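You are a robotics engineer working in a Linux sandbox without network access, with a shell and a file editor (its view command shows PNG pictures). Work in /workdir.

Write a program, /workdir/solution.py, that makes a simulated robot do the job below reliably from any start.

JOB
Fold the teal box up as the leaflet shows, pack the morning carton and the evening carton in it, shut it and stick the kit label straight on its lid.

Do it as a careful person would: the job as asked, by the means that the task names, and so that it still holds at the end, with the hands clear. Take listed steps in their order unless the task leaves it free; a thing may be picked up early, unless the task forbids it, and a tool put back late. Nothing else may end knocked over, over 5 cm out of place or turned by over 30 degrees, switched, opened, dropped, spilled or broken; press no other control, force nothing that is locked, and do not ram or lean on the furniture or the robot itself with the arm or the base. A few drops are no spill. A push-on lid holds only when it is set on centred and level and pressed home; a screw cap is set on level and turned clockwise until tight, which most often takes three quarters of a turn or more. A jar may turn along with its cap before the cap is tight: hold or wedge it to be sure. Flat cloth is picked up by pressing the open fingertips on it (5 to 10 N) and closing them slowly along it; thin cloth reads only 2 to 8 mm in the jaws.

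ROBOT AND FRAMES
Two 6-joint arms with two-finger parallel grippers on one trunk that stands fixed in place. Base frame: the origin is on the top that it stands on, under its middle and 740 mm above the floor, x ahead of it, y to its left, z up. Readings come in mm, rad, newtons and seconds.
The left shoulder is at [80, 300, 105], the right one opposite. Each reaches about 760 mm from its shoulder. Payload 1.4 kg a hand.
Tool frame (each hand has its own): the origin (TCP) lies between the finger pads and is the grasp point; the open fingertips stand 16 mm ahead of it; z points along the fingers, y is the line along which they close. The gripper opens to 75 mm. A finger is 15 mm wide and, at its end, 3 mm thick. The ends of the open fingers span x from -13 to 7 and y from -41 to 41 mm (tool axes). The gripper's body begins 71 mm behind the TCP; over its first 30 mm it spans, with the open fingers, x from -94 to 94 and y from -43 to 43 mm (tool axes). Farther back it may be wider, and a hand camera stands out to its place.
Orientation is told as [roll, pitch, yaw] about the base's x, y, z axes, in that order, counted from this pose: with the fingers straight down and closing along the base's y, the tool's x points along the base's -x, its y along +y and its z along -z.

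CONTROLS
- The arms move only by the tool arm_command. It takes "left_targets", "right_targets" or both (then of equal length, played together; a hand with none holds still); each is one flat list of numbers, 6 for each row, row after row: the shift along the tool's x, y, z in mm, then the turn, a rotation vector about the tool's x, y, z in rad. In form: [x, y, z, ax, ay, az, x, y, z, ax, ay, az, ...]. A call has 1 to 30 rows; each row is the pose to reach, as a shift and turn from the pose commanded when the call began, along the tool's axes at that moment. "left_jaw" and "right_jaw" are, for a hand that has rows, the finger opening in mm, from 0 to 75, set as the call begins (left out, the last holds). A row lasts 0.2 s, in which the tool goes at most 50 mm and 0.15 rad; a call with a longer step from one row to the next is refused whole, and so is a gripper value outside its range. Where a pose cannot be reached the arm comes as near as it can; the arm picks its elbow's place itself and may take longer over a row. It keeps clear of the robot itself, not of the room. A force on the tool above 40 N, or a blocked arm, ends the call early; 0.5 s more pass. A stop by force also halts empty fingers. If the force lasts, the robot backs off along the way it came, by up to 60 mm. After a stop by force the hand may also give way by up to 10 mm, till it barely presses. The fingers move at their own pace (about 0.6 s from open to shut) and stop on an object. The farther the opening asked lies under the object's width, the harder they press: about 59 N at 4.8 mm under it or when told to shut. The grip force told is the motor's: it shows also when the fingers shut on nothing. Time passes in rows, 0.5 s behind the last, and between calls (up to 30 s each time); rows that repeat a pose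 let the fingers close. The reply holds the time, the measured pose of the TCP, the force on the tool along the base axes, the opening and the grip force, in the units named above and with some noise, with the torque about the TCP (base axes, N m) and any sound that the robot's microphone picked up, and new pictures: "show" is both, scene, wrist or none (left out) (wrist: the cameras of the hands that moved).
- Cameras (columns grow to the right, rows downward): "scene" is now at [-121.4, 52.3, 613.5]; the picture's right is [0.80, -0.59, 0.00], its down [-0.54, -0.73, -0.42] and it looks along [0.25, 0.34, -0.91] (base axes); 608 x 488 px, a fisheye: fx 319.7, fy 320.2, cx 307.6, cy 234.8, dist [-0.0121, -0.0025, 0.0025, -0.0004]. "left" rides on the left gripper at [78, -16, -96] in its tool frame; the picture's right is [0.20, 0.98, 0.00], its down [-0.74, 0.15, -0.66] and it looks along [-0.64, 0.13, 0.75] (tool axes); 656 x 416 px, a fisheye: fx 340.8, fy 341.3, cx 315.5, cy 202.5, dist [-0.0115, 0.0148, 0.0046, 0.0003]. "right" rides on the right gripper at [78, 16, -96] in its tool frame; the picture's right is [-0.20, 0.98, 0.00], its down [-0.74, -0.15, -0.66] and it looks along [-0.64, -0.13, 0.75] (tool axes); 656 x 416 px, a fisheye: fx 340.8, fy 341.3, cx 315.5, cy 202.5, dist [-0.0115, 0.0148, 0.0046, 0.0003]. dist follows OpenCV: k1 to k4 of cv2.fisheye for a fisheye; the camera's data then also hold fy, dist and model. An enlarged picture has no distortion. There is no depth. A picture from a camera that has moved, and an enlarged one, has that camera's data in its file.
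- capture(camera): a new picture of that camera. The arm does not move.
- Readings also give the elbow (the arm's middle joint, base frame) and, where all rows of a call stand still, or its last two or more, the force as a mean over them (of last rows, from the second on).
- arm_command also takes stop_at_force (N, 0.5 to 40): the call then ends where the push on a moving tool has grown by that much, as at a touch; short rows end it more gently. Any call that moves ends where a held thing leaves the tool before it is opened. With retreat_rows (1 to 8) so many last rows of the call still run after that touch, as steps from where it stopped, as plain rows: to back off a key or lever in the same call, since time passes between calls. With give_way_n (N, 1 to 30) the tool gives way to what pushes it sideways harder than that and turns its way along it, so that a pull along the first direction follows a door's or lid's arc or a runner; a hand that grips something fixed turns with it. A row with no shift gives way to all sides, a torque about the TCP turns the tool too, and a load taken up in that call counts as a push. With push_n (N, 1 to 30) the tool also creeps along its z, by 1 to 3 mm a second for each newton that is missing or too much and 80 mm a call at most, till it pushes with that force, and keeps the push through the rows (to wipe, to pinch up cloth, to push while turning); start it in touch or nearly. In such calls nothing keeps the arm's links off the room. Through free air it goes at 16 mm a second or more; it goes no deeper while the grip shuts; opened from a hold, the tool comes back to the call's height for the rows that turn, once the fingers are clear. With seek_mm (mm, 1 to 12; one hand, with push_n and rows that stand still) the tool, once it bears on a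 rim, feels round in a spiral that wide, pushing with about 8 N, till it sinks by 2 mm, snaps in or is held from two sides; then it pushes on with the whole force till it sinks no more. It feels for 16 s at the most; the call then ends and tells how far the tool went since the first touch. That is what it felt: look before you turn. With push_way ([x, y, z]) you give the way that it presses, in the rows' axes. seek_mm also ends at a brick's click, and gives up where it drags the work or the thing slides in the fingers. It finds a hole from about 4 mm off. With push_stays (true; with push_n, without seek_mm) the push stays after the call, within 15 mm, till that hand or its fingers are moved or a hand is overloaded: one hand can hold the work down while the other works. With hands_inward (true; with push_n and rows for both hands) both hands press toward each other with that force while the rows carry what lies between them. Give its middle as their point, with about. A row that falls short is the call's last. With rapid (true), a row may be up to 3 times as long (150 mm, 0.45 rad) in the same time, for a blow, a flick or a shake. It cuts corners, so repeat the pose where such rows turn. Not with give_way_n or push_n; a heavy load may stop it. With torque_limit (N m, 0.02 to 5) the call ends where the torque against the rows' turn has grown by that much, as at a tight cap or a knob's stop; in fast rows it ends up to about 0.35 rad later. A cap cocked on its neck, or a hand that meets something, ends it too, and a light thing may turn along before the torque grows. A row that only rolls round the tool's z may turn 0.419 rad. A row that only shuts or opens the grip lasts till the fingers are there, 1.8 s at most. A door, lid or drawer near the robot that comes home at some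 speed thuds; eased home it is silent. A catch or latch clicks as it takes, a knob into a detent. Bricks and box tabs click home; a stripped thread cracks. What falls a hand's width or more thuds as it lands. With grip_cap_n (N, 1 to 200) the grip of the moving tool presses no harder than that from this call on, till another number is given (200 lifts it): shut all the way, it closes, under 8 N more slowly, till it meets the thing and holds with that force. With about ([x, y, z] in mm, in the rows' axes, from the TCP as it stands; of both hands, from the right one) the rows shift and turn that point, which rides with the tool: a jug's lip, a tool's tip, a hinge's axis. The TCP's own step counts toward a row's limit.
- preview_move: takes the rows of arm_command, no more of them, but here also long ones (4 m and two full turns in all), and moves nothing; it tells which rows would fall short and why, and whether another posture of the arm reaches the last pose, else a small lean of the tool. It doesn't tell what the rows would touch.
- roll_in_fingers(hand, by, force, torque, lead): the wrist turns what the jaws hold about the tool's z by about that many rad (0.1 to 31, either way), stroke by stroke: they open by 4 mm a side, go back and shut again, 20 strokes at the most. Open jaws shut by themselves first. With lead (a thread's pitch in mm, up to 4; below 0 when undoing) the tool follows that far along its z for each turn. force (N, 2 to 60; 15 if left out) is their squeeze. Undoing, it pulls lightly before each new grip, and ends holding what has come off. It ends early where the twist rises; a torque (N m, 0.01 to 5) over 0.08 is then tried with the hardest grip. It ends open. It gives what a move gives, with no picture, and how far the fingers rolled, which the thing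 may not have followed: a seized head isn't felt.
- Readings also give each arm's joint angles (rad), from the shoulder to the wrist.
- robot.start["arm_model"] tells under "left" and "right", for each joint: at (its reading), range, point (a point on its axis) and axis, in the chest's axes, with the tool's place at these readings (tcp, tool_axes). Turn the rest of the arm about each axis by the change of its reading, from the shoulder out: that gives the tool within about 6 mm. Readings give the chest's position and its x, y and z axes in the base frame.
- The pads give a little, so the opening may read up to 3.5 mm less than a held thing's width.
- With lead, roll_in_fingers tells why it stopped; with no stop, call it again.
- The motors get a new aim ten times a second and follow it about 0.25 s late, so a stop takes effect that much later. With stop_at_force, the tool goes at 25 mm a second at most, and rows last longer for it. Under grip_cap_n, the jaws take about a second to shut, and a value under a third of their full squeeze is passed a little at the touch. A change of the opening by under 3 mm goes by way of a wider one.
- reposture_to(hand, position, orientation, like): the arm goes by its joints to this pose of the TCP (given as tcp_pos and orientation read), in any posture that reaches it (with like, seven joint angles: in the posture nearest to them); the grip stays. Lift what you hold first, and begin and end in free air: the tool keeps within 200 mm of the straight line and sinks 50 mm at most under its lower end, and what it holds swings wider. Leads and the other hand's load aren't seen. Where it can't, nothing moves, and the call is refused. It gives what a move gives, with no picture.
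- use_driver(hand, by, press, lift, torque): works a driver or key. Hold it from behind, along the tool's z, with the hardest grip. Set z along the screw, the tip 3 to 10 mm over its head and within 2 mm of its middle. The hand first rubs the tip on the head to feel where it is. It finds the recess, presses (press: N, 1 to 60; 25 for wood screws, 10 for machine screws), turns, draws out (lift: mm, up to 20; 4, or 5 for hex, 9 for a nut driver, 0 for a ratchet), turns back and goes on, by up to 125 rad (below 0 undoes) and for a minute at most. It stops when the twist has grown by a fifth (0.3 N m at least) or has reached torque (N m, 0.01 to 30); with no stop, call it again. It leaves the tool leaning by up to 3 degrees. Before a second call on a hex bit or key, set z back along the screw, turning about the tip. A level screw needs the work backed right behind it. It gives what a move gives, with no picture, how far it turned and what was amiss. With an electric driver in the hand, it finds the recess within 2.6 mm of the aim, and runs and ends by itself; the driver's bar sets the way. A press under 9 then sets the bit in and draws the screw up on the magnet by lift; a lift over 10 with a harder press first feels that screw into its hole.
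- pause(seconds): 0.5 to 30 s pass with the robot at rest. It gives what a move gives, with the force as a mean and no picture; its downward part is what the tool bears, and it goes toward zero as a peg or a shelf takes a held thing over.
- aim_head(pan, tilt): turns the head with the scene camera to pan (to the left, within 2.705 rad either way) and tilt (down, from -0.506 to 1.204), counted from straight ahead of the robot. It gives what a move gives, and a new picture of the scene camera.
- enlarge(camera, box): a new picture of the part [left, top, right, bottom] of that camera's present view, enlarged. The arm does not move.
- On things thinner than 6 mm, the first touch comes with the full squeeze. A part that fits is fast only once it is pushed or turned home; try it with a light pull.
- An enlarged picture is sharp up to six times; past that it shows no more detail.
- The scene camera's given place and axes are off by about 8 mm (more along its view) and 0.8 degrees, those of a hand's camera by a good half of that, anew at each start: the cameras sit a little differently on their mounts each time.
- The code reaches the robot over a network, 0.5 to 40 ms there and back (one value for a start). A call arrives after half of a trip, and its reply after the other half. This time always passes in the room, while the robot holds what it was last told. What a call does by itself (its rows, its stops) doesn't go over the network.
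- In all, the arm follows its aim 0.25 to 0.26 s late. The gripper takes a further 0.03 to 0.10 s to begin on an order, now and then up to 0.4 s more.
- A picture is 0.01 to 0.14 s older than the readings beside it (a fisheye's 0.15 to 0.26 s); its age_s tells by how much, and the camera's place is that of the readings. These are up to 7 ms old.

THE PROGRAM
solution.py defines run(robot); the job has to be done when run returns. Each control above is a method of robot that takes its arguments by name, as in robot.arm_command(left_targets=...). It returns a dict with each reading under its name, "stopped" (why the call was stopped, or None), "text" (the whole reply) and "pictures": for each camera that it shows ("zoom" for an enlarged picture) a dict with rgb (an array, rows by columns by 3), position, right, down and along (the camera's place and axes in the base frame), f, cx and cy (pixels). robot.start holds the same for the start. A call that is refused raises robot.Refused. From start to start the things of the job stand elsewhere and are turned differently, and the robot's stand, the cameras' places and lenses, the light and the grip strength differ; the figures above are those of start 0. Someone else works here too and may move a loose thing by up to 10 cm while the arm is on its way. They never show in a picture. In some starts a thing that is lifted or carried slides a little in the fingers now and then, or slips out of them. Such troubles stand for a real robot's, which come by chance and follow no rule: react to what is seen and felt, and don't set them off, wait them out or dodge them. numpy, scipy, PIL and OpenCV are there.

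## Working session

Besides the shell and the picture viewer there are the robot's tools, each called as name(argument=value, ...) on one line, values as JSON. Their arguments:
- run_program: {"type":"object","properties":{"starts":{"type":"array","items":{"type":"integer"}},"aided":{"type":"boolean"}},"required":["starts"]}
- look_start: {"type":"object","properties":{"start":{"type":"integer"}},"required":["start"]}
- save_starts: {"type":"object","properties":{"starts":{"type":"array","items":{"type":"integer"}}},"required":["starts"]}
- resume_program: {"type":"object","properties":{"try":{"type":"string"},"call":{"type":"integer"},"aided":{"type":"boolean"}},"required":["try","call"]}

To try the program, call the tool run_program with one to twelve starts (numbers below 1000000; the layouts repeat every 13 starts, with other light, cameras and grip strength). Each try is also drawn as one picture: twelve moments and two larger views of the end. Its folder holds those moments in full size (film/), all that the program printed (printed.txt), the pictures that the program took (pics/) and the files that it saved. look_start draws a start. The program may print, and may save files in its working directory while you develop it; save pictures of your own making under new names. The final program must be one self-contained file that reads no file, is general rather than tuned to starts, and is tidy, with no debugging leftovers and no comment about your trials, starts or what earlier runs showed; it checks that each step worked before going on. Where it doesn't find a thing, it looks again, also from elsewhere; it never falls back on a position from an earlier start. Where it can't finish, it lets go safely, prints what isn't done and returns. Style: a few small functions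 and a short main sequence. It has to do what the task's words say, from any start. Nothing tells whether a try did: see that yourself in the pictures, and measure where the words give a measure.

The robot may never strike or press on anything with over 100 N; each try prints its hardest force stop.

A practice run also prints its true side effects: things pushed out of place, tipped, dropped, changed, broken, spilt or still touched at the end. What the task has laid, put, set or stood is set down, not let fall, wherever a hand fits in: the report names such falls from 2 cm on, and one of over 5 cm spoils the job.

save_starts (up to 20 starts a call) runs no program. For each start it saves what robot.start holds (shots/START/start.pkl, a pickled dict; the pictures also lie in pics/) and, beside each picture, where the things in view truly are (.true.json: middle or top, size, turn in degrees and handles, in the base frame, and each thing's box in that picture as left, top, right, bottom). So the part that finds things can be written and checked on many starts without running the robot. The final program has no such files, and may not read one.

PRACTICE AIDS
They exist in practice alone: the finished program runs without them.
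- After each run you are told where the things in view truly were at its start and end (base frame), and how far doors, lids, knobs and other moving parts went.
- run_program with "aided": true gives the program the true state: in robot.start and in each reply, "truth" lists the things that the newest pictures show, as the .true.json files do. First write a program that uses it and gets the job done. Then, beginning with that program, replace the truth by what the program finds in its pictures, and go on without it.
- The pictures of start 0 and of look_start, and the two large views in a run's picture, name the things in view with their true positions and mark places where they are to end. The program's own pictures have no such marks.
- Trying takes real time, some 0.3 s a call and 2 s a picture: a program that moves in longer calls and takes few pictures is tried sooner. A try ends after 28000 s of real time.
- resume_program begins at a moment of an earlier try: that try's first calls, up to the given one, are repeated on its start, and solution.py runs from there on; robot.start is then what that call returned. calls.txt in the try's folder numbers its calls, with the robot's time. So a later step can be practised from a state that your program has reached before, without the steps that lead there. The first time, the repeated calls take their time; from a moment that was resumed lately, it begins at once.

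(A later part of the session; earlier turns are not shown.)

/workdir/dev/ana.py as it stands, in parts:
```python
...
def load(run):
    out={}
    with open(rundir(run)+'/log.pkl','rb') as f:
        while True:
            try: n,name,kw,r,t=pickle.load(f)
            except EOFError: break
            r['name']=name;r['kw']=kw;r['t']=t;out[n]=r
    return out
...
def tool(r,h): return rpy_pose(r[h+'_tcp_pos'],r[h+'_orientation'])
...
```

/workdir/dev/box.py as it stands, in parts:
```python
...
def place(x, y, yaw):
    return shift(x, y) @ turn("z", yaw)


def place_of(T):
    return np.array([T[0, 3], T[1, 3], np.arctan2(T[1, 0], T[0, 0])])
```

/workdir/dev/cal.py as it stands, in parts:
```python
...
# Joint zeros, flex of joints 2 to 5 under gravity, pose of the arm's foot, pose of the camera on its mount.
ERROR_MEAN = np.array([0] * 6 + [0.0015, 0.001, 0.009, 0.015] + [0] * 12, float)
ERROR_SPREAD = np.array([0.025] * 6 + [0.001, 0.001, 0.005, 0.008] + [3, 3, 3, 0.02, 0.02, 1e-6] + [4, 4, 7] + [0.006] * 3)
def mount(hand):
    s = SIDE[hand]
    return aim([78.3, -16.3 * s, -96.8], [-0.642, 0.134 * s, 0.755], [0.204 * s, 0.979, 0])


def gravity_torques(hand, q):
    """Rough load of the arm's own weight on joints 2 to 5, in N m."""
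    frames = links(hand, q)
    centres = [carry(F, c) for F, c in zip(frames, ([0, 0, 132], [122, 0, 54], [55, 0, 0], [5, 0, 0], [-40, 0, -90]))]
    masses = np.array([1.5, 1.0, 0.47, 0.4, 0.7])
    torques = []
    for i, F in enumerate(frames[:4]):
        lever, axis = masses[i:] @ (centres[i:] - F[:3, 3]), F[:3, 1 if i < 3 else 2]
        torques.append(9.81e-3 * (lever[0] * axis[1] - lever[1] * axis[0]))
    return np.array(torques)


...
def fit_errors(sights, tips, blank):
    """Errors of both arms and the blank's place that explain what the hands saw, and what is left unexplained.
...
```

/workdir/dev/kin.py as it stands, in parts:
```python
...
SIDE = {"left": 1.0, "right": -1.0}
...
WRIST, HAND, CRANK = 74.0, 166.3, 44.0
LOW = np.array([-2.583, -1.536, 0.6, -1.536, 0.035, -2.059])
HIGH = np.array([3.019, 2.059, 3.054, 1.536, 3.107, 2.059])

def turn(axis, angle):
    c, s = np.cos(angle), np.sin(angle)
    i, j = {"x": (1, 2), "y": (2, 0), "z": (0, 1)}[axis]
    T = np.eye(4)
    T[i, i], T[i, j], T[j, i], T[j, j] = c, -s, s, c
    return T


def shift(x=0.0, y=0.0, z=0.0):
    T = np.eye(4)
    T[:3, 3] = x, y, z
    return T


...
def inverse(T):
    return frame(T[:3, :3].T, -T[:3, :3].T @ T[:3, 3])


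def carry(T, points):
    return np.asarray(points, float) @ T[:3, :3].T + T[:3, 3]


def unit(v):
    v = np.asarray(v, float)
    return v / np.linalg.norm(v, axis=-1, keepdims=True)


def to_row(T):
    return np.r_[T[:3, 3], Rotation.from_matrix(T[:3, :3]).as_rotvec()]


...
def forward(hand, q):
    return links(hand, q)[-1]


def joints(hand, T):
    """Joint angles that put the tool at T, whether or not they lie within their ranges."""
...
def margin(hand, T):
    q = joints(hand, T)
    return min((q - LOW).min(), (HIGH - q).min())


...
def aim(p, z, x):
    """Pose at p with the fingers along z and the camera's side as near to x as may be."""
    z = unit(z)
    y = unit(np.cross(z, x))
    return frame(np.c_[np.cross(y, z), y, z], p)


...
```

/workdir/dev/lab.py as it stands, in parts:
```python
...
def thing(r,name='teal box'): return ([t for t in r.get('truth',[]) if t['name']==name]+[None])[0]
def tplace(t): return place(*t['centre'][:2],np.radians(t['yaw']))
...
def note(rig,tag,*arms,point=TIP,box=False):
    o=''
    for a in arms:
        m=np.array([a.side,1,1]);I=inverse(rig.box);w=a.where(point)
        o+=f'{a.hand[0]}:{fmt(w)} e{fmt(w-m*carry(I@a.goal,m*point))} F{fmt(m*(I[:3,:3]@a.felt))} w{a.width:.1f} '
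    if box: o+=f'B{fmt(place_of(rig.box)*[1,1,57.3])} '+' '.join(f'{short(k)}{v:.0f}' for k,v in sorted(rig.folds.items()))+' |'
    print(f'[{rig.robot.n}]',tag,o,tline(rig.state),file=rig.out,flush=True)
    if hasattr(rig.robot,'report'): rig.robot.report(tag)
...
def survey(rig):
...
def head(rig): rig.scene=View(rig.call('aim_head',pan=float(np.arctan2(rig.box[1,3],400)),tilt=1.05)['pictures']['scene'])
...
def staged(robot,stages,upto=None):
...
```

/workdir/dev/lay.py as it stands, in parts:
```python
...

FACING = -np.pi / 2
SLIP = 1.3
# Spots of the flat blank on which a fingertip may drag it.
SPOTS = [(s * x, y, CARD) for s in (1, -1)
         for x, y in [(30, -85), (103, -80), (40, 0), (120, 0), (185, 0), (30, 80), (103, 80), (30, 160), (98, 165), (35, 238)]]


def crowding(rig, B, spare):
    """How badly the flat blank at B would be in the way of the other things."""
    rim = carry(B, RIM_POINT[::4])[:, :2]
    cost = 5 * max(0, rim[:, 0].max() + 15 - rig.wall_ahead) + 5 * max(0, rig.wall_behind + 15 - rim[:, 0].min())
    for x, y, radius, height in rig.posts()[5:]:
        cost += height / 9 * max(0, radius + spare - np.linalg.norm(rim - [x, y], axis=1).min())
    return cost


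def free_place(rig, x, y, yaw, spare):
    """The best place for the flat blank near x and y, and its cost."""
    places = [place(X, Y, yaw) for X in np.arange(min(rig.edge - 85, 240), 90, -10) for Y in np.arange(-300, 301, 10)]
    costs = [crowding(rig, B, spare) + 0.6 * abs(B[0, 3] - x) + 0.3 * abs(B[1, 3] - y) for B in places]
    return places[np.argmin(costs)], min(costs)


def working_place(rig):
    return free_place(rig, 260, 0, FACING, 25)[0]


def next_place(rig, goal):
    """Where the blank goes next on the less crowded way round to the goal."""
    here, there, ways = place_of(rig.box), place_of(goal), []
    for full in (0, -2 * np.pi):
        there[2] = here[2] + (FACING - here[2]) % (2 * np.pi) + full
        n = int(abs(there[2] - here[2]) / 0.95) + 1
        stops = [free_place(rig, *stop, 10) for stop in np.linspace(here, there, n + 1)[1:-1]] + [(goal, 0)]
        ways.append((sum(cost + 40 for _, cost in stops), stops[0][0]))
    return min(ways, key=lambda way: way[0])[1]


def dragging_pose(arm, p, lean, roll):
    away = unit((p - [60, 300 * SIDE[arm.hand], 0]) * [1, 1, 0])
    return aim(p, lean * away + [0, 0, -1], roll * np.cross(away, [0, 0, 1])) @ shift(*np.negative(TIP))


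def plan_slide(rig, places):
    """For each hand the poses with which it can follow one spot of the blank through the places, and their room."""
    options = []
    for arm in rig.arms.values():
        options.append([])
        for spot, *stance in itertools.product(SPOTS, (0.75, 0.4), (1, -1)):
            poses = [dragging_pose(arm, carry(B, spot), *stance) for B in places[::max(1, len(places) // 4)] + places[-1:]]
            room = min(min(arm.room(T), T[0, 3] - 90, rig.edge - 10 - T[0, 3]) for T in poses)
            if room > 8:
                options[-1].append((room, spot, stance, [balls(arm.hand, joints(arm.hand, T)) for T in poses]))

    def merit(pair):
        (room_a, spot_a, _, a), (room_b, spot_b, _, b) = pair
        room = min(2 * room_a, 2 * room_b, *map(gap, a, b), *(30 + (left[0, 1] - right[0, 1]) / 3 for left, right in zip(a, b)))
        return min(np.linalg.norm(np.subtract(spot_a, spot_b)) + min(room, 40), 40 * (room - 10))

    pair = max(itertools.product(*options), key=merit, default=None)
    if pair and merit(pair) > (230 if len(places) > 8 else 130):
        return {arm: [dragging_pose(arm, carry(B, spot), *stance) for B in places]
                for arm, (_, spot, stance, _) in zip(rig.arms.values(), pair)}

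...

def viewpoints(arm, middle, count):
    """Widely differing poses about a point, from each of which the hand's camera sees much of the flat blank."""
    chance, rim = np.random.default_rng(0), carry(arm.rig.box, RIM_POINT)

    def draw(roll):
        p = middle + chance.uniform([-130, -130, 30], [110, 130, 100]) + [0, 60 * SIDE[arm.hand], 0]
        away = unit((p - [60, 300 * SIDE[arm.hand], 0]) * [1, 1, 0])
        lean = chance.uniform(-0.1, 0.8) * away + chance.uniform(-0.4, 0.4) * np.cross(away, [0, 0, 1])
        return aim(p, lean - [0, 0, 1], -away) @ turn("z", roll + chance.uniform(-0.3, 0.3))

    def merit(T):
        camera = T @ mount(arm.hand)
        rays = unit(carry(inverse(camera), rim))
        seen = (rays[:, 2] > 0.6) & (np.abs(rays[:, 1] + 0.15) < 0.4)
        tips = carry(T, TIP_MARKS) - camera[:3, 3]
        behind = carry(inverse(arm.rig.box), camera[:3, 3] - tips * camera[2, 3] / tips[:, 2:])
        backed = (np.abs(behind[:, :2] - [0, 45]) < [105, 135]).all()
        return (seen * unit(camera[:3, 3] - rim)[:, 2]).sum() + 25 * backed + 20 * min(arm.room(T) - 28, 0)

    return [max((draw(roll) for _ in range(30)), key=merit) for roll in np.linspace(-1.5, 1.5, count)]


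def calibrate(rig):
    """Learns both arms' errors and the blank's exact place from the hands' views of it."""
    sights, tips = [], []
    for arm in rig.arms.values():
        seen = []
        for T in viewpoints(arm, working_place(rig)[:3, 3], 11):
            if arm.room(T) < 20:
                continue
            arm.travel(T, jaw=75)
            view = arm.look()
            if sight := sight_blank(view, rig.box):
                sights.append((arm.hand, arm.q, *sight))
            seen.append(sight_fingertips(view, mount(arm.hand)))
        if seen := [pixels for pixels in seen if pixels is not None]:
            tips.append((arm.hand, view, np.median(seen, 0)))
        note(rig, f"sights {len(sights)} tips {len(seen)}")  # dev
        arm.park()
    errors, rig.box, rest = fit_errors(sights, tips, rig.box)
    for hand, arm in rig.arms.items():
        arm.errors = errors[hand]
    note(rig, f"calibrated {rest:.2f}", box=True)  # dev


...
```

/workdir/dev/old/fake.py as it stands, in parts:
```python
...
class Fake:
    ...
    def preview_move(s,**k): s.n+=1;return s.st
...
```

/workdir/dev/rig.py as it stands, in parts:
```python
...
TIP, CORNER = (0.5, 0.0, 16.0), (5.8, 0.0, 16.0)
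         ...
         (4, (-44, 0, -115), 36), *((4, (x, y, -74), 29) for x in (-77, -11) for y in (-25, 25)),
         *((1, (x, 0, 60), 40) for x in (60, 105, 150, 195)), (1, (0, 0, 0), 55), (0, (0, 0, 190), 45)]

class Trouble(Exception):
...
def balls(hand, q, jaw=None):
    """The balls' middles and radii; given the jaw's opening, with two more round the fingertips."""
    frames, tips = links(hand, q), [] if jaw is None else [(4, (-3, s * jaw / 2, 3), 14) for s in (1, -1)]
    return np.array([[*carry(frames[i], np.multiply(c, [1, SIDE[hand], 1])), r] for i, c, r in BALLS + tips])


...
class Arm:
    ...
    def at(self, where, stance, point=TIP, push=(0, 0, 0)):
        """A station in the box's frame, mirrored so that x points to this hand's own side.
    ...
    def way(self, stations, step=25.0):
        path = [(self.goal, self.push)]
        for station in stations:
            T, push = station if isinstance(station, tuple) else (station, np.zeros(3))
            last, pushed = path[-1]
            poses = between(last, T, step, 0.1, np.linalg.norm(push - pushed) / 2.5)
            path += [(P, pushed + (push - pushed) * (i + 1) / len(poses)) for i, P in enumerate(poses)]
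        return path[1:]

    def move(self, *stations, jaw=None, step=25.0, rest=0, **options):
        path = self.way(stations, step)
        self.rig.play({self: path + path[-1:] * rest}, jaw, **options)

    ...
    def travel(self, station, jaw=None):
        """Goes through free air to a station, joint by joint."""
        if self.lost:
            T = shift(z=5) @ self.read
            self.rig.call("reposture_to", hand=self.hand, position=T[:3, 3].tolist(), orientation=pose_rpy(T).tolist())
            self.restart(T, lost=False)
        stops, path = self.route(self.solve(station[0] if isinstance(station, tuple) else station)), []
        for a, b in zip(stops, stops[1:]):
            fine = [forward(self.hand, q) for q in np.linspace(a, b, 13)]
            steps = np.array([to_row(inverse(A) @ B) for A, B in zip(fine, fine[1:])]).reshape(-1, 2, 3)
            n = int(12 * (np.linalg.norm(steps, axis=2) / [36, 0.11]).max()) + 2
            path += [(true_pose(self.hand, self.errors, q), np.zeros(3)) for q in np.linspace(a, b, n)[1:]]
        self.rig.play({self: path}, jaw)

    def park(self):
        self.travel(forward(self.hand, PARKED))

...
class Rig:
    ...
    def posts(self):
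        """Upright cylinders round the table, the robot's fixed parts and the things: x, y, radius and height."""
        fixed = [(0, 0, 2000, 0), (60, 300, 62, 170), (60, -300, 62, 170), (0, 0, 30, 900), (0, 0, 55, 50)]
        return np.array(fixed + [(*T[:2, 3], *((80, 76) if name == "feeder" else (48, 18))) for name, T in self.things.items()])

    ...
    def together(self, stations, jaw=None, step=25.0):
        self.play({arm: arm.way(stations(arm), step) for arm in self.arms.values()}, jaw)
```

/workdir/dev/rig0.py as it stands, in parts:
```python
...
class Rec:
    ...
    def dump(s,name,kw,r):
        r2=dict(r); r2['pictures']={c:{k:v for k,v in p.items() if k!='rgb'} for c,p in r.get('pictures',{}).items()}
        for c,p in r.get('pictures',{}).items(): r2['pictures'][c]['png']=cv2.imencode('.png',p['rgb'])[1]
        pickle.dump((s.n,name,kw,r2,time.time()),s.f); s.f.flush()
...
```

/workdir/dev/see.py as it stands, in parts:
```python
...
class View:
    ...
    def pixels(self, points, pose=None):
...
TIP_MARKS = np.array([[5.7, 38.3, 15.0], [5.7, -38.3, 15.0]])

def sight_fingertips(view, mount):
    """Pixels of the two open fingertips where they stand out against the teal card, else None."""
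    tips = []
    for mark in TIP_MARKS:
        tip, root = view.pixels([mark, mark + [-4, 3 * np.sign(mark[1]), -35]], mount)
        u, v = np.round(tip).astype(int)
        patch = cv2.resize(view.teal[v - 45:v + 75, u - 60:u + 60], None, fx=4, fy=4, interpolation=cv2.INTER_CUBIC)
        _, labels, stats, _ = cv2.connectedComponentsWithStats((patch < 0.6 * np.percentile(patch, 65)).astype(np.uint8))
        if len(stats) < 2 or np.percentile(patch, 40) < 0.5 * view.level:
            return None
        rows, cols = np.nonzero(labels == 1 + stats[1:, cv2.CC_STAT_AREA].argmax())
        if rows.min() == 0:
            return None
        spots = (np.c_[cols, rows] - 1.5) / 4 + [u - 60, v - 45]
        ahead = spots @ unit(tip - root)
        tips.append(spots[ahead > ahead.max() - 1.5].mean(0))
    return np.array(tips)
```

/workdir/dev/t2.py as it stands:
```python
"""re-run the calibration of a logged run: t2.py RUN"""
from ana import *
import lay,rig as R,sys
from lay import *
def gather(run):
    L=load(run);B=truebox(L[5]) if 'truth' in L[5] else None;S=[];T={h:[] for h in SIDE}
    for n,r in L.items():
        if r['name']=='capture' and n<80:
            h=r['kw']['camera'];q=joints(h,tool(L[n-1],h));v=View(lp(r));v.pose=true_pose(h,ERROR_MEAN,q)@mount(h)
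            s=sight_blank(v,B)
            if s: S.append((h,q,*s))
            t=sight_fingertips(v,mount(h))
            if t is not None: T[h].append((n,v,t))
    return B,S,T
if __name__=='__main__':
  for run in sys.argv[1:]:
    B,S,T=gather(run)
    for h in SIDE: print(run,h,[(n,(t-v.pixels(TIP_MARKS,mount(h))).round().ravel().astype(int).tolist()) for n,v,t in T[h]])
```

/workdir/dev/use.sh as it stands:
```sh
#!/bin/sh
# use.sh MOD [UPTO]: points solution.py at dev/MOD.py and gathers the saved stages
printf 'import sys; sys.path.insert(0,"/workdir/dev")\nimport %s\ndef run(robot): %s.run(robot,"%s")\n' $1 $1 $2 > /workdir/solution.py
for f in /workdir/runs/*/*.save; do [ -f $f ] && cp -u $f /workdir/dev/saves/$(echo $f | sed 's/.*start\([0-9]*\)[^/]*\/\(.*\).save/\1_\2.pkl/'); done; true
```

View /workdir/pics/m.png

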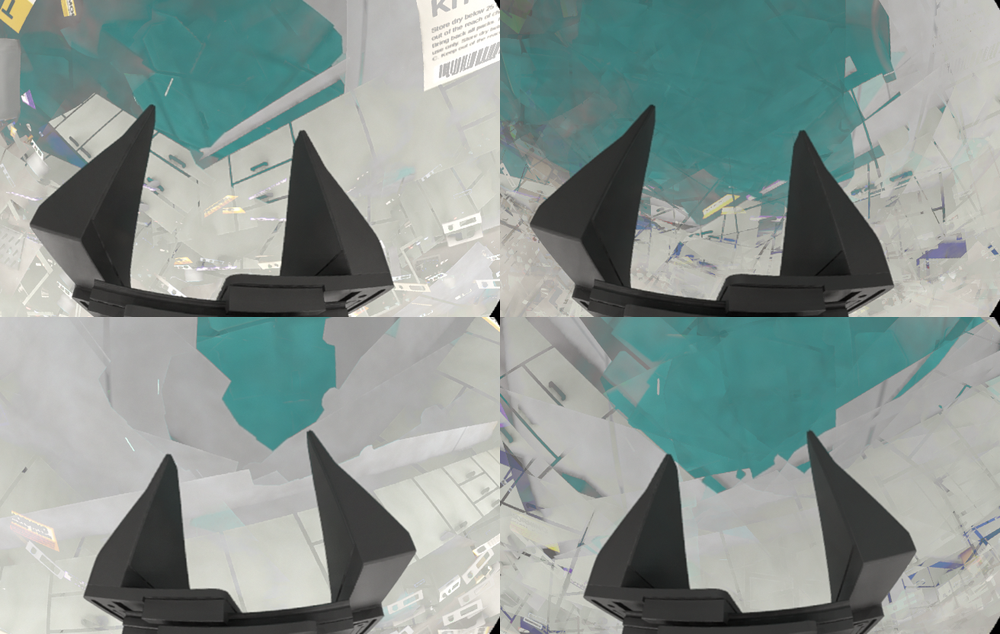

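```bash
cd /workdir/dev; python3 - <<'E'
s=open('see.py').read()
a=s.index('def sight_fingertips')
s=s[:a]+'''def sight_fingertips(views, mount):
    """Pixels of the two open fingertips, which alone stay dark in all of a hand's views."""
    bright, tips = np.sort([view.rgb[..., 1] for view in views], 0)[-2].astype(np.float32), []
    for mark in TIP_MARKS:
        tip, root = views[0].pixels([mark, mark + [-4, 3 * np.sign(mark[1]), -35]], mount)
        u, v = np.round(tip).astype(int)
        patch = cv2.resize(bright[v - 45:v + 75, u - 60:u + 60], None, fx=4, fy=4, interpolation=cv2.INTER_CUBIC)
        dark = patch < (np.percentile(patch, 5) + np.percentile(patch[:100], 30)) / 2
        _, labels, stats, _ = cv2.connectedComponentsWithStats(dark.astype(np.uint8))
        rows, cols = np.nonzero(labels == 1 + stats[1:, cv2.CC_STAT_AREA].argmax())
        spots = (np.c_[cols, rows] - 1.5) / 4 + [u - 60, v - 45]
        ahead = spots @ unit(tip - root)
        tips.append(spots[ahead > ahead.max() - 1.5].mean(0))
    return np.array(tips)
'''
open('see.py','w').write(s)
s=open('lay.py').read()
a=s.index('        tips = carry(T, TIP_MARKS)');b=s.index('        return (seen *')
s=s[:a]+s[b:].replace(" + 25 * backed","")
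s=s.replace("            seen.append(sight_fingertips(view, mount(arm.hand)))\n","            seen.append(view)\n")
a=s.index('        if seen := [pixels');b=s.index('        note(rig, f"sights')
s=s[:a]+"        tips.append((arm.hand, seen[0], sight_fingertips(seen, mount(arm.hand))))\n"+s[b:]
open('lay.py','w').write(s)
s=open('t2.py').read()
s=s.replace("""            t=sight_fingertips(v,mount(h))
            if t is not None: T[h].append((n,v,t))
""","            T[h].append(v)\n")
a=s.index("    for h in SIDE: print")
s=s[:a]+"""    tips=[(h,T[h][0],sight_fingertips(T[h],mount(h))) for h in SIDE]
    E,B2,rest=fit_errors(S,tips,B);print(run,len(S),[(t-v.pixels(TIP_MARKS,mount(h))).round(1).ravel().tolist() for h,v,t in tips],rest,place_of(B2)*[1,1,57.3])
    for h in SIDE: print(h,((E[h]-ERROR_MEAN)/ERROR_SPREAD).round(1))
"""
open('t2.py','w').write(s)
from ana import *
from rig import *
for run,n,h in (('15_0',104,'right'),('15_10',93,'left')):
    r=load(run)[n];print(balls(h,joints(h,tool(r,h)),0).round().astype(int).tolist())
E
python3 t2.py 15_8 15_0 15_4 15_10
```

```text
[[131, 205, 98, 26], [150, 117, 206, 44], [160, 164, 244, 44], [145, 97, 264, 50], [24, 181, 174, 21], [152, 148, 165, 36], [189, 190, 148, 29], [185, 151, 117, 29], [124, 197, 149, 29], [119, 158, 118, 29], [107, -82, 360, 40], [115, -45, 337, 40], [123, -7, 313, 40], [131, 30, 290, 40], [89, -163, 340, 55], [82, -196, 274, 45], [117, 226, 74, 14], [117, 226, 74, 14]]
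[[108, 146, 44, 26], [67, 179, 174, 44], [70, 121, 194, 44], [67, 179, 236, 50], [189, 226, 113, 21], [73, 164, 126, 36], [39, 160, 79, 29], [56, 117, 95, 29], [100, 185, 79, 29], [118, 141, 95, 29], [56, 365, 334, 40], [59, 325, 312, 40], [61, 286, 290, 40], [63, 247, 268, 40], [52, 446, 310, 55], [54, 399, 253, 45], [126, 142, 14, 14], [126, 142, 14, 14]]
15_8 22 [[-12.9, -4.0, -21.8, -5.0], [-4.1, 6.5, -1.4, 5.2]] 1.1198690373074085 [ 220.2 -220.9  104.1]
left [-0.4 -0.2  0.5  0.7  0.6 -0.7 -0.5  0.1 -0.2 -0.1  0.3 -1.1 -1.3 -0.1 -1.6  0.   1.7  0.2  1.  -0.4 -0.2  0.1]
right [ 1.  -0.9  0.2 -1.   0.4 -0.6  1.2  0.   1.3 -3.7 -0.3  1.  -0.3  0.  -0.5  0.   0.4 -0.9 -0.3 -2.1 -0.1 -0.8]
15_0 21 [[6.9, -3.8, -3.7, -6.0], [-1.1, -1.4, -9.1, 0.2]] 1.0341352447004566 [230.8 247.2  75.7]
left [-0.3 -0.2  0.4 -0.5 -1.1 -0.2 -0.3 -0.3  1.3  0.6  0.  -1.   0.2  0.2 -0.8 -0.  -0.   0.1  1.2 -0.5 -1.   0.1]
right [-0.   0.4  0.7 -0.   0.1 -0.5  0.3 -0.7 -1.2 -4.8 -0.   1.1 -1.1  1.7 -1.1  0.   0.5 -0.1  0.7 -0.4  0.4 -0.8]
15_4 22 [[-2.7, -6.9, -3.7, -5.9], [-1.1, 9.9, -0.3, 12.2]] 0.8935272018419969 [132.3 -88.4 -76.2]
left [ 0.7 -0.1  0.2 -1.5 -0.   0.9  0.1 -0.3 -0.1  2.1 -0.3  0.3 -0.  -0.3 -1.1  0.   0.4  0.6  0.2 -0.1 -0.7  1. ]
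right [-0.9 -0.5  0.7  0.1 -1.   2.1 -0.5 -0.8  0.6 -2.3  0.3 -0.3  0.1 -0.5 -0.8 -0.  -0.1 -1.  -0.1  0.4  0.7  1.7]
15_10 22 [[-4.4, 15.0, 6.9, 17.3], [-11.2, 2.1, -16.1, 3.1]] 0.968514471941129 [264.8 -22.8  92.6]
left [ 0.4 -0.1  0.  -1.5  0.1  0.9  0.   0.3  1.4  1.4 -0.2 -0.7  0.   0.3 -1.2  0.  -0.3 -1.6 -1.4 -0.8  0.7 -0.2]
right [-0.7 -0.1  0.4 -0.1  0.6  0.3 -0.5 -0.5  0.5 -3.3  0.2  0.7 -0.1 -0.  -0.7 -0.   1.3 -0.4  0.5 -0.2  1.1 -0.6]
```

```bash
cd /workdir/dev; python3 - <<'E'
s=open('cal.py').read()
s=s.replace("F[:3, 1 if i < 3 else 2]","F[:3, 1] if i < 3 else SIDE[hand] * F[:3, 2]").replace("0.009, 0.015]","0.01, 0.02]")
open('cal.py','w').write(s)
E
python3 t2.py 15_8 15_4 | cut -c1-150
cat > e4.py <<'E'
from lay import *
from lab import *
import re
def exp(rig):
    a=rig.arms['right'];a.errors[9]*=-1
    def sync():
        if not rig.fake: rig.box=rig.gauge@tplace(thing(rig.state))
    if not rig.fake:
        head(rig);ch=np.random.default_rng(0);o=[]
        while len(o)<150:
            p=ch.uniform([-30,-220,30],[110,300,160]);aw=unit((p-[60,-300,0])*[1,1,0]);T=aim(p,ch.uniform(0,1.2)*aw+ch.uniform(-.5,.5)*np.cross(aw,[0,0,1])-[0,0,1],-aw)@turn('z',ch.uniform(-1.8,1.8))
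            if margin('right',T)<.1: continue
            P=[forward('right',q) for q in np.linspace(a.wanted,joints('right',T),13)[1:]]
            try: r=rig.robot.preview_move(right_targets=np.concatenate([to_row(inverse(a.sent)@X) for X in P]).tolist());o.append((P,r['text']))
            except rig.robot.Refused as e: o.append((P,'refused '+str(e)))
        pickle.dump(o,open('prev.pkl','wb'))
    else: survey(rig)
    def drag(tag,p,d,stance,N,step,point=TIP):
        sync();p=np.array([*p,3.]);d=np.array([*d,0.]);u=unit(d)
        a.travel(a.at(p+[0,0,40],stance,point),jaw=1)
        a.move(a.at(p,stance,point),a.at(p,stance,point,(0,0,-N)),step=10);note(rig,f'{tag} step {step} down',a,point=point)
        for s,e,w in ((p,p+d,1),(p+d,p,-1)):
            f=w*u*.5*N+[0,0,-N]
            a.move(a.at(s,stance,point,f),a.at(e,stance,point,f),step=step,rest=1);note(rig,'   ',a,point=point)
        a.move(a.pose,shift(z=40)@a.pose,step=12)
    for st in (1,3,25): drag('face',(0,60),(-50,0),(15,0,0),5,st)
    for st in (1,4):
      sync();B=rig.box;sp={'left':(-30,160,3),'right':(40,20,3)}
      P=lambda arm,t:dragging_pose(arm,carry(B@shift(y=90)@turn('z',t)@shift(y=-90),sp[arm.hand]),.75 if arm.hand=='left' else .25,-1 if arm.hand=='left' else 1)
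      for arm in rig.arms.values(): arm.travel(shift(z=40)@P(arm,0),jaw=1)
      D=np.array([0,0,-5.]);rig.together(lambda arm:[P(arm,0),(P(arm,0),D)],step=10);note(rig,f'two {st}',*rig.arms.values())
      for t0,t1 in ((0,.35),(.35,0)):
        rig.together(lambda arm:[(P(arm,t),D+2.5*unit((P(arm,t+.01*(t1-t0))-P(arm,t))[:3,3])) for t in np.linspace(t0,t1,5)],step=st);note(rig,'  ',*rig.arms.values())
      rig.together(lambda arm:[arm.pose,shift(z=40)@arm.pose])
def run(robot,upto=None):
    staged(robot,[('back',exp)],upto)
E
python3 fake.py e4 4; sh use.sh e4
```

```text
15_8 22 [[-12.9, -4.0, -21.8, -5.0], [-4.1, 6.5, -1.4, 5.2]] 1.0997935127959553 [ 219.9 -221.   104.1]
left [-0.3 -0.2  0.5  0.7  0.6 -0.7 -0.5  0.1 -0.4 -0.5  0.3 -1.1 -1.3 -0.1 -1.6 -0.   1.7  0.2  1.  -0.4 -0.1  0.1]
right [ 0.9 -0.9  0.2 -0.9  0.4 -0.7  1.3  0.1  1.   1.  -0.3  1.1 -0.5  0.  -0.7 -0.   0.4 -0.9 -0.3 -1.8 -0.2 -0.8]
15_4 22 [[-2.7, -6.9, -3.7, -5.9], [-1.1, 9.9, -0.3, 12.2]] 0.8578584274286105 [131.8 -88.6 -76.2]
left [ 0.8 -0.1  0.3 -1.5 -0.   0.9  0.1 -0.4 -0.3  1.7 -0.3  0.2 -0.  -0.4 -1.2 -0.   0.4  0.6  0.2 -0.1 -0.7  1. ]
right [-0.8 -0.4  0.8  0.2 -1.   2.2 -0.3 -0.7  0.6  0.4  0.3 -0.2 -0.  -0.1 -1.  -0.  -0.1 -1.  -0.1  0.5  0.7  1.8]
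4 [24] two 1: ARMS Lpl/Rpl -7.2
4 calls 33 time 93 box [133.  -89.   -1.3]
```

```bash
cd /workdir/dev; sed -i "s/'left':(-30,160,3),'right':(40,20,3)/'left':(-50,160,3),'right':(55,30,3)/" e4.py; python3 fake.py e4 4
```

```text
4 calls 35 time 95 box [133.  -89.   -1.3]
```

resume_program(try="015_start4", call=98, aided=true)

```text
start 4: the program ran to its end; ended at 248 s after 182 calls; force stops 0; side effects: none; picture: runs/016_start4/film.png
truly, at the start (base frame, mm): teal box middle [133.0, -89.0, 2.0], turned -75.0 degrees; morning carton middle [34.0, 162.0, 9.0], turned -162.0 degrees; teal box inside top [137.0, -88.0, 3.0], turned -75.0 degrees; evening carton middle [225.0, 220.0, 9.0], turned -73.0 degrees; kit label middle [243.0, -424.0, 75.0], turned -94.0 degrees; label feeder middle [283.0, -427.0, 38.0], turned -94.0 degrees; teal box right lid wing middle [314.0, -143.0, 2.0], turned to 0.0 degrees (shut 90.0, open 0.0); teal box right back ear middle [238.0, -173.0, 2.0], turned to 0.0 degrees (shut 90.0, open 0.0); teal box right inner wall middle [180.0, -266.0, 2.0], turned to -0.0 degrees (shut 90.0, open 0.0); teal box right wall top middle [172.0, -235.0, 2.0], turned to -0.0 degrees (shut 90.0, open 0.0); teal box right outer wall middle [163.0, -203.0, 2.0], turned to -0.0 degrees (shut 90.0, open 0.0); teal box tuck flap middle [362.0, -29.0, 2.0], turned to -0.0 degrees (shut 90.0, open 0.0); teal box lid middle [288.0, -48.0, 2.0], turned to -0.0 degrees (shut 90.0, open 0.0); teal box left lid wing middle [264.0, 47.0, 2.0], turned to 0.0 degrees (shut 90.0, open 0.0); box leaflet middle [503.0, -2.0, 133.0], turned -87.0 degrees; teal box back wall middle [212.0, -68.0, 2.0], turned to -0.0 degrees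 (shut 90.0, open 0.0)
truly, at the end (base frame, mm): teal box middle [124.0, -100.0, 2.0], turned -86.0 degrees; morning carton middle [34.0, 162.0, 9.0], turned -162.0 degrees; teal box inside top [128.0, -100.0, 3.0], turned -86.0 degrees; evening carton middle [225.0, 220.0, 9.0], turned -73.0 degrees; teal box left lid wing middle [277.0, 10.0, 2.0], turned to 0.3 degrees (shut 90.0, open 0.0); teal box lid middle [284.0, -89.0, 2.0], turned to 0.0 degrees (shut 90.0, open 0.0); teal box right outer wall middle [133.0, -218.0, 2.0], turned to 0.1 degrees (shut 90.0, open 0.0); teal box right back ear middle [211.0, -202.0, 2.0], turned to 0.4 degrees (shut 90.0, open 0.0); teal box back wall middle [205.0, -94.0, 2.0], turned to -0.0 degrees (shut 90.0, open 0.0); teal box left back ear middle [196.0, 13.0, 2.0], turned to 0.3 degrees (shut 90.0, open 0.0); teal box right wall top middle [135.0, -251.0, 2.0], turned to -0.0 degrees (shut 90.0, open 0.0); teal box tuck flap middle [360.0, -83.0, 2.0], turned to 0.2 degrees (shut 90.0, open 0.0); teal box right front ear middle [53.0, -213.0, 2.0], turned to 0.2 degrees (shut 90.0, open 0.0); teal box right inner wall middle [137.0, -283.0, 2.0], turned to -0.0 degrees (shut 90.0, open 0.0); teal box front wall middle [44.0, -106.0, 2.0], turned to 0.1 degrees (shut 90.0, open 0.0); teal box right lid wing middle [292.0, -187.0, 2.0], turned to 0.2 degrees (shut 90.0, open 0.0)
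truly, parts that move: teal box right lid wing turns from 90 (shut) to 0 (open) degrees: 0 at the start, 0 to 0.2 on the way, 0.2 at the end; teal box right back ear turns from 90 (shut) to 0 (open) degrees: 0 at the start, 0 to 0.4 on the way, 0.4 at the end; teal box right inner wall turns from 90 (shut) to 0 (open) degrees: -0 at the start, -0 to -0 on the way, -0 at the end; teal box right wall top turns from 90 (shut) to 0 (open) degrees: -0 at the start, -0 to -0 on the way, -0 at the end; teal box right outer wall turns from 90 (shut) to 0 (open) degrees: -0 at the start, -0 to 0.2 on the way, 0.1 at the end; teal box tuck flap turns from 90 (shut) to 0 (open) degrees: -0 at the start, -0 to 0.2 on the way, 0.2 at the end; teal box lid turns from 90 (shut) to 0 (open) degrees: -0 at the start, -0.1 to -0 on the way, 0 at the end; teal box left lid wing turns from 90 (shut) to 0 (open) degrees: 0 at the start, 0 to 0.3 on the way, 0.3 at the end
```

```bash
cd /workdir; cat runs/016*/out.txt | cut -c1-200; python3 - <<'E'
import pickle,glob,collections
o=pickle.load(open(glob.glob('/workdir/runs/016*/prev.pkl')[0],'rb'))
print(sum('body' in t for _,t in o),[t[:400] for _,t in o if 'body' in t][:2],o[0][1][:300])
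E
```

```text
=== call 98 t=152.9 next: back
[251] face step 1 down r:(2.3 58.4 3.6) e(2.3 -1.6 0.6) F(-0.8 -0.0 -6.2) w0.0  box[127,-112,2]-85/0 
[253]     r:(-44.5 57.8 3.8) e(5.5 -2.2 0.8) F(-3.9 -0.1 -6.8) w0.0  box[126,-106,2]-85/0 
[255]     r:(-1.5 59.2 3.8) e(-1.5 -0.8 0.8) F(3.0 0.5 -3.5) w0.0  box[126,-108,2]-85/0 
[258] face step 3 down r:(2.5 58.2 3.5) e(2.5 -1.8 0.5) F(-0.4 0.2 -4.5) w0.0  box[126,-108,2]-85/0 
[259]     r:(-50.0 62.5 3.7) e(-0.0 2.5 0.7) F(-2.9 -0.5 -6.0) w0.0  box[125,-85,2]-85/0 
[260]     r:(-1.9 60.1 3.8) e(-1.9 0.1 0.8) F(3.2 0.4 -3.0) w0.0  box[124,-105,2]-85/0 
[263] face step 25 down r:(2.5 58.6 3.2) e(2.5 -1.4 0.2) F(-0.7 0.0 -5.7) w0.0  box[124,-105,2]-85/0 
[264]     r:(-44.3 59.5 3.8) e(5.7 -0.5 0.8) F(-4.2 -0.4 -7.3) w0.0  box[122,-83,2]-85/0 
[265]     r:(-3.1 61.0 3.8) e(-3.1 1.0 0.8) F(3.4 0.3 -3.3) w0.0  box[123,-100,2]-85/0 
[269] two 1 l:(50.5 160.4 6.4) e(1.0 1.3 3.4) F(-0.9 0.8 -6.4) w0.0 r:(57.3 27.7 2.5) e(2.3 -2.3 -0.5) F(-0.9 2.3 -10.0) w0.0  box[123,-100,2]-85/0 
[271]    l:(70.1 142.7 7.4) e(-0.4 5.0 4.4) F(1.8 -2.8 -4.6) w0.0 r:(71.3 51.1 3.3) e(-0.9 -1.4 0.3) F(1.0 3.1 -6.0) w0.0  box[123,-101,2]-85/0 
[273]    l:(47.1 159.6 5.8) e(-2.4 0.5 2.8) F(-1.9 1.7 -5.4) w0.0 r:(58.0 31.8 3.1) e(3.0 1.8 0.1) F(-2.1 -2.3 -4.5) w0.0  box[123,-101,2]-85/0 
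[277] two 4 l:(49.4 159.0 6.2) e(-0.1 -0.1 3.2) F(-2.0 2.3 -8.9) w0.0 r:(57.8 27.7 2.5) e(2.8 -2.3 -0.5) F(-0.7 1.5 -7.7) w0.0  box[123,-101,2]-85/0 
[278]    l:(69.2 142.7 7.6) e(-1.3 5.0 4.6) F(0.8 -1.7 -6.6) w0.0 r:(69.5 49.5 3.1) e(-2.8 -3.0 0.1) F(1.2 4.2 -7.9) w0.0  box[124,-102,2]-84/0 
[279]    l:(46.5 158.4 6.0) e(-3.0 -0.7 3.0) F(-2.6 2.5 -6.0) w0.0 r:(57.5 31.7 2.5) e(2.5 1.7 -0.5) F(-1.9 -2.5 -4.0) w0.0  box[124,-100,2]-86/0 
51 ["right hand would fall short: row 12 (row 12: the arm would meet the robot's body; short by 52.0 mm and 0.122 rad; no clear posture reaches the last pose from here)", "right hand would fall short: row 12 (row 12: the arm would meet the robot's body; short by 20.0 mm and 0.087 rad; no clear posture reaches the last pose from here; it does with the tool turned by [0.035, 0.192, 0.175] rad about the base axes)"] every row is in reach
```

```bash
cd /workdir/dev
python3 - <<'E'
import pickle,glob,re
from rig import *
o=pickle.load(open(glob.glob('/workdir/runs/016*/prev.pkl')[0],'rb'))
Q=[];Y=[]
import collections
print(collections.Counter(m for _,t in o for m in re.findall(r'row \d+: ([^;]*);',t)))
for P,t in o:
    if 'refused' in t: continue
    m=re.search(r'row (\d+): the arm would meet the robot.s body; short by ([\d.]+)',t)
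    if m: k=int(re.search(r'rows? (\d+)',t).group(1));Q.append(joints('right',P[k-1]));Y.append(1);Q.append(joints('right',P[k-2]));Y.append(0)
    elif 'every row' in t: Q.append(joints('right',P[-1]));Y.append(0)
Y=np.array(Y);Bs=np.array([balls('right',q,1) for q in Q]);print(len(Y),Y.sum())
def cap(a,b):
    a,b=np.array(a,float),np.array(b,float);t=np.clip((Bs[...,:3]-a)@(b-a)/((b-a)@(b-a)),0,1);return np.linalg.norm(Bs[...,:3]-a-t[...,None]*(b-a),axis=2)-Bs[...,3]
S={'pole':cap((0,0,0),(0,0,600)),'bar':cap((0,-300,105),(0,300,105)),'bar60':cap((60,-300,105),(60,300,105)),'footL':cap((60,300,0),(60,300,105)),'footR':cap((60,-300,0),(60,-300,105))}
np.set_printoptions(linewidth=200)
for k,d in S.items(): print(k,'free min per ball',d[Y==0].min(0).round().astype(int))
lim=S['pole'][Y==0].min(0)
rest=[i for i in np.nonzero(Y)[0] if (S['pole'][i]-lim).min()>0];print(len(rest))
for i in rest[:14]: print(Bs[i,[16,1,2,4],:3].round().astype(int).tolist(),{k:(int(d[i].min()),int(d[i].argmin())) for k,d in S.items() if k in('pole','bar','footL')})
E
```

```text
Counter({"the arm would meet the robot's body": 51, 'the arm would meet the other arm': 13, 'joint 4 at its end (1 is at the shoulder)': 4})
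184 51
pole free min per ball [ 22 -26 -26 -38 -16  -4 -25  -8   6  38  13 -27 -14 -14  63 120  35  34]
bar free min per ball [-16  21  53  71 -14   3 -14  -8   1 -20 201 179 151 118 149 104  -6  -6]
bar60 free min per ball [-23  19  56  68 -10 -14 -14 -12 -15 -20 197 169 145 113 153 105  -8  -8]
footL free min per ball [ 62 151 136 192 107 114  74  65  81  85 382 341 301 263 411 442  51  51]
footR free min per ball [ 86 100 156 134  50  90 106  87  76  54 198 169 146 132 190 126  84  84]
23
[[65, -14, 47], [33, -100, 195], [27, -53, 235], [104, -149, 79]] {'pole': (2, 6), 'bar': (-3, 6), 'footL': (283, 7)}
[[13, -141, 87], [36, -255, 217], [16, -216, 260], [138, -196, 133]] {'pole': (127, 16), 'bar': (-13, 0), 'footL': (429, 16)}
[[86, 75, 66], [49, 38, 233], [47, 95, 259], [4, -33, 115]] {'pole': (8, 3), 'bar': (-9, 4), 'footL': (167, 6)}
[[30, 256, 34], [85, 152, 162], [87, 196, 205], [-49, 161, 109]] {'pole': (36, 11), 'bar': (6, 8), 'footL': (36, 0)}
[[91, 49, 75], [65, -67, 202], [66, -27, 249], [158, -77, 91]] {'pole': (-9, 6), 'bar': (14, 6), 'footL': (238, 16)}
[[78, 224, 46], [74, 113, 180], [76, 160, 221], [-38, 183, 122]] {'pole': (30, 12), 'bar': (20, 4), 'footL': (63, 17)}
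[[49, -168, 78], [41, -144, 251], [33, -83, 256], [65, -268, 181]] {'pole': (45, 2), 'bar': (19, 0), 'footL': (368, 2)}
[[94, 87, 56], [99, -23, 191], [105, 18, 237], [-9, -5, 97]] {'pole': (-10, 4), 'bar': (-8, 4), 'footL': (201, 17)}
[[99, 86, 34], [118, -14, 175], [127, 32, 216], [-4, 9, 100]] {'pole': (-11, 4), 'bar': (-15, 4), 'footL': (203, 17)}
[[81, 85, 90], [104, 31, 254], [112, 90, 271], [205, 44, 152]] {'pole': (21, 6), 'bar': (52, 6), 'footL': (199, 9)}
[[149, -200, 108], [194, -259, 266], [253, -241, 272], [71, -285, 194]] {'pole': (230, 8), 'bar': (93, 4), 'footL': (481, 6)}
[[66, 179, 43], [95, 108, 200], [99, 158, 236], [16, 53, 92]] {'pole': (34, 4), 'bar': (0, 4), 'footL': (86, 6)}
[[99, -16, 49], [1, -123, 144], [-15, -76, 182], [145, -111, 147]] {'pole': (11, 7), 'bar': (-15, 5), 'footL': (304, 16)}
[[92, 47, 73], [82, -67, 204], [85, -24, 249], [-26, -22, 118]] {'pole': (12, 4), 'bar': (8, 4), 'footL': (239, 17)}
```

```bash
cd /workdir/dev; cp lay.py old/lay_drag.py; python3 - <<'E'
s=open('lay.py').read()
a=s.index('FACING =');b=s.index('def crowding')
s=s[:a]+'''FACING = -np.pi / 2
# The middle and the mean radius of the flat blank's friction on the table.
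BALANCE, SPREAD = np.array([0.0, 50.0, 0.0]), 125.0
# Spots on the right half of its edge where a fingertip may push it, with the way inward.
EDGES = [(15, -110.3, 0, 1), (70, -110.3, 0, 1), (131, -78, -1, 0), (185, -47, 0, 1), (210.5, -28, -1, 0), (210.5, 28, -1, 0),
         (185, 47, 0, -1), (131, 78, -1, 0), (127, 170, -1, 0), (105, 194, -0.33, -0.94), (73, 230, -1, 0), (30, 262, 0, -1)]


'''+s[b:]
a=s.index('def free_place');b=s.index('def viewpoints')
s=s[:a]+'''def working_place(rig):
    """The freest place for the flat blank between the arms, with its lid pointing away from the robot."""
    places = [place(x, y, FACING) for x in np.arange(min(rig.edge - 90, 240), 90, -10) for y in np.arange(-300, 301, 10)]
    return min(places, key=lambda B: crowding(rig, B, 25) - 0.6 * B[0, 3] + 0.3 * abs(B[1, 3]))


def pushes():
    """The ways to push the flat blank: the spot on its edge, the direction and how the blank then moves, step by step."""
    for (x, y, dx, dy), s, slant in itertools.product(EDGES, (1, -1), (-0.3, 0, 0.3)):
        spot, way = np.array([s * x, y, 0.0]), carry(turn("z", slant), [s * dx, dy, 0])
        spin = np.cross(spot - BALANCE, way) / (SPREAD**2 + np.sum((spot - BALANCE) ** 2))
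        step = shift(*spot + 8 * way) @ turn("z", 8 * spin[2]) @ shift(*-spot)
        yield spot, way, [np.linalg.matrix_power(step, n) for n in range(26)]


def pushing_pose(arm, spot, way, places):
    """The pose in the blank's frame with which the arm's trailing fingertips can follow it through the places."""
    across, best = np.cross(way, [0, 0, 1]), (10, None)
    for trail, lean, camera in itertools.product((0.15, 0.4), (-0.6, -0.3, 0, 0.3, 0.6), (across, -across, way)):
        T = aim(spot, lean * across - trail * way - [0, 0, 1], camera)
        T = T @ shift(5 if T[2, 0] > 0 else -5.8, 0, -16.3)
        if min(margin(arm.hand, B @ T) for B in (places[0], places[-1])) > 0.12:
            room = min(arm.room(B @ T) for B in places[::4] + places[-1:])
            best = max(best, (room, T), key=lambda option: option[0])
    return best[1]


def plan_push(rig, goal):
    """The push that brings the blank nearest to the goal: arm, pose and direction in the blank's frame, places passed."""

    def cost(B):
        off = np.linalg.norm(carry(B, BALANCE) - carry(goal, BALANCE))
        return np.hypot(0.8 * off, 150 * place_of(inverse(goal) @ B)[2]) + 0.3 * off + risk(B)

    def risk(B):
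        return crowding(rig, B, 8) + 4 * max(0, carry(B, BALANCE)[0] + 30 - rig.edge)

    options = []
    for spot, way, steps in pushes():
        places = [rig.box @ step for step in steps]
        worst = np.maximum.accumulate([risk(B) for B in places])
        options += [(cost(places[n]) + 2 * (worst[n] - worst[0]), spot, way, places[:n + 1]) for n in range(1, len(places))]
    for _, spot, way, places in sorted(options, key=lambda option: option[0]):
        for arm in sorted(rig.arms.values(), key=lambda arm: arm.side * carry(rig.box, spot)[1]):
            if (T := pushing_pose(arm, spot, way, [rig.box @ shift(*-20 * way)] + places)) is not None:
                return arm, T, way, places
    raise Trouble("the flat box lies out of reach")


def push_blank(rig, goal):
    arm, T, way, places = plan_push(rig, goal)
    before, after = (B @ shift(*-16 * way) @ T for B in (places[0], places[-1]))
    arm.travel(shift(z=40) @ before, jaw=1)
    arm.move(shift(z=8) @ before, before, *[B @ shift(*-2 * way) @ T for B in places], step=9)
    note(rig, f"pushed {len(places)} {place_of(places[-1]) * [1, 1, 57.3]}", arm)  # dev
    arm.move(shift(z=10) @ after, shift(z=45) @ after)
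    rig.box = places[-1]
    arm.park()


def lay_out(rig):
    """Pushes the flat blank to the working place."""
    for _ in range(20):
        survey(rig)
        goal = working_place(rig)
        if (np.abs(place_of(inverse(goal) @ rig.box)) < [16, 12, 0.07]).all():
            return
        push_blank(rig, goal)
    raise Trouble("the flat box could not be brought between the arms")


'''+s[b:]
open('lay.py','w').write(s)
s=open('rig.py').read()
s=s.replace("(60, 300, 62, 170), (60, -300, 62, 170), (0, 0, 30, 900), (0, 0, 55, 50)]","(60, 300, 78, 180), (60, -300, 78, 180), (0, 0, 35, 900), (0, 0, 55, 50)]").replace("(0, (0, 0, 190), 45)","(0, (0, 0, 205), 42)")
open('rig.py','w').write(s)
E
(python3 fake.py main 0,1,2,3,4,5,6 & python3 fake.py main 7,8,9,10,11,12; wait); grep -c pushed /tmp/fake_start*/out.txt | tr '\n' ' '
```

```text
7 calls 56 time 144 box [204.   58.2  -1.6]
TROUBLE the right arm finds no free way
8 calls 42 time 98 box [ 122.8 -179.8   -2.4]
9 [34] survey: LIMIT left J4 0.059
9 calls 52 time 138 box [ 221.7 -148.5   -1.6]
10 [38] survey: LIMIT right J4 0.046
10 calls 56 time 150 box [242.4   1.8  -1.6]
11 calls 32 time 68 box [123.5 -80.4  -1.5]
12 calls 56 time 149 box [239.2 101.5  -1.6]
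0 [51] survey: LIMIT left J4 0.018
0 calls 51 time 126 box [247.2 167.5  -1.5]
1 calls 53 time 131 box [ 212.1 -138.1   -1.5]
2 calls 60 time 155 box [ 227.2 -189.7   -1.6]
3 calls 53 time 129 box [218.4 139.5  -1.6]
4 calls 32 time 69 box [ 116.8 -109.1   -1.6]
5 [42] survey: LIMIT left J4 0.057
5 [51] survey: LIMIT left J4 0.016
5 calls 55 time 151 box [231.2 101.2  -1.6]
6 calls 32 time 71 box [111.6 -87.2  -1.6]
/tmp/fake_start0/out.txt:5 /tmp/fake_start1/out.txt:5 /tmp/fake_start10/out.txt:6 /tmp/fake_start11/out.txt:1 /tmp/fake_start12/out.txt:6 /tmp/fake_start2/out.txt:7 /tmp/fake_start23/out.txt:0 /tmp/fake_start3/out.txt:5 /tmp/fake_start4/out.txt:1 /tmp/fake_start5/out.txt:6 /tmp/fake_start6/out.txt:1 /tmp/fake_start7/out.txt:6 /tmp/fake_start8/out.txt:3 /tmp/fake_start9/out.txt:5 
```

```bash
cd /workdir/dev; python3 - <<'E'
s=open('lay.py').read()
s=s.replace("if min(margin(arm.hand, B @ T) for B in (places[0], places[-1])) > 0.12:","if min(margin(arm.hand, shift(z=z) @ B @ T) for B in (places[0], places[-1]) for z in (0, 40)) > 0.1:")
open('lay.py','w').write(s)
s=open('kin.py').read()
s=s.replace("[-2.583, -1.536, 0.6,","[-2.0, -1.536, 0.6,").replace("[3.019, 2.059,","[1.85, 2.059,")
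open('kin.py','w').write(s)
E
(python3 fake.py main 0,1,2,3,4,5,6 & python3 fake.py main 7,8,9,10,11,12; wait); grep -c pushed /tmp/fake_start*/out.txt | cut -d: -f2| tr '\n' ' '; sh use.sh main back
```

```text
7 [61] pushed 9 [197.3  60.7 -89.6]: STEP left -0.15
7 calls 67 time 175 box [213.2  60.2  -1.6]
8 calls 58 time 148 box [ 223.6 -219.5   -1.6]
9 calls 51 time 140 box [ 233.9 -146.5   -1.5]
10 calls 56 time 146 box [242.4   1.8  -1.6]
11 calls 32 time 68 box [123.5 -80.4  -1.5]
12 calls 56 time 148 box [239.2 101.5  -1.6]
0 calls 55 time 133 box [237.4 159.3  -1.6]
1 calls 57 time 142 box [ 218.6 -146.9   -1.6]
2 calls 58 time 154 box [ 232.4 -187.9   -1.6]
3 calls 53 time 129 box [218.4 139.5  -1.6]
4 calls 32 time 69 box [ 116.8 -109.1   -1.6]
5 calls 61 time 171 box [223.6 108.6  -1.6]
6 calls 32 time 71 box [111.6 -87.2  -1.6]
6 6 6 1 6 7 0 5 1 7 1 9 7 5 
```

```bash
cd /workdir/dev; sed -i 's/\[36, 0.11\]/[36, 0.095]/; s/between(last, T, step, 0.1,/between(last, T, step, 0.085,/' rig.py; python3 fake.py main 7
```

```text
7 calls 69 time 189 box [213.2  60.2  -1.6]
```

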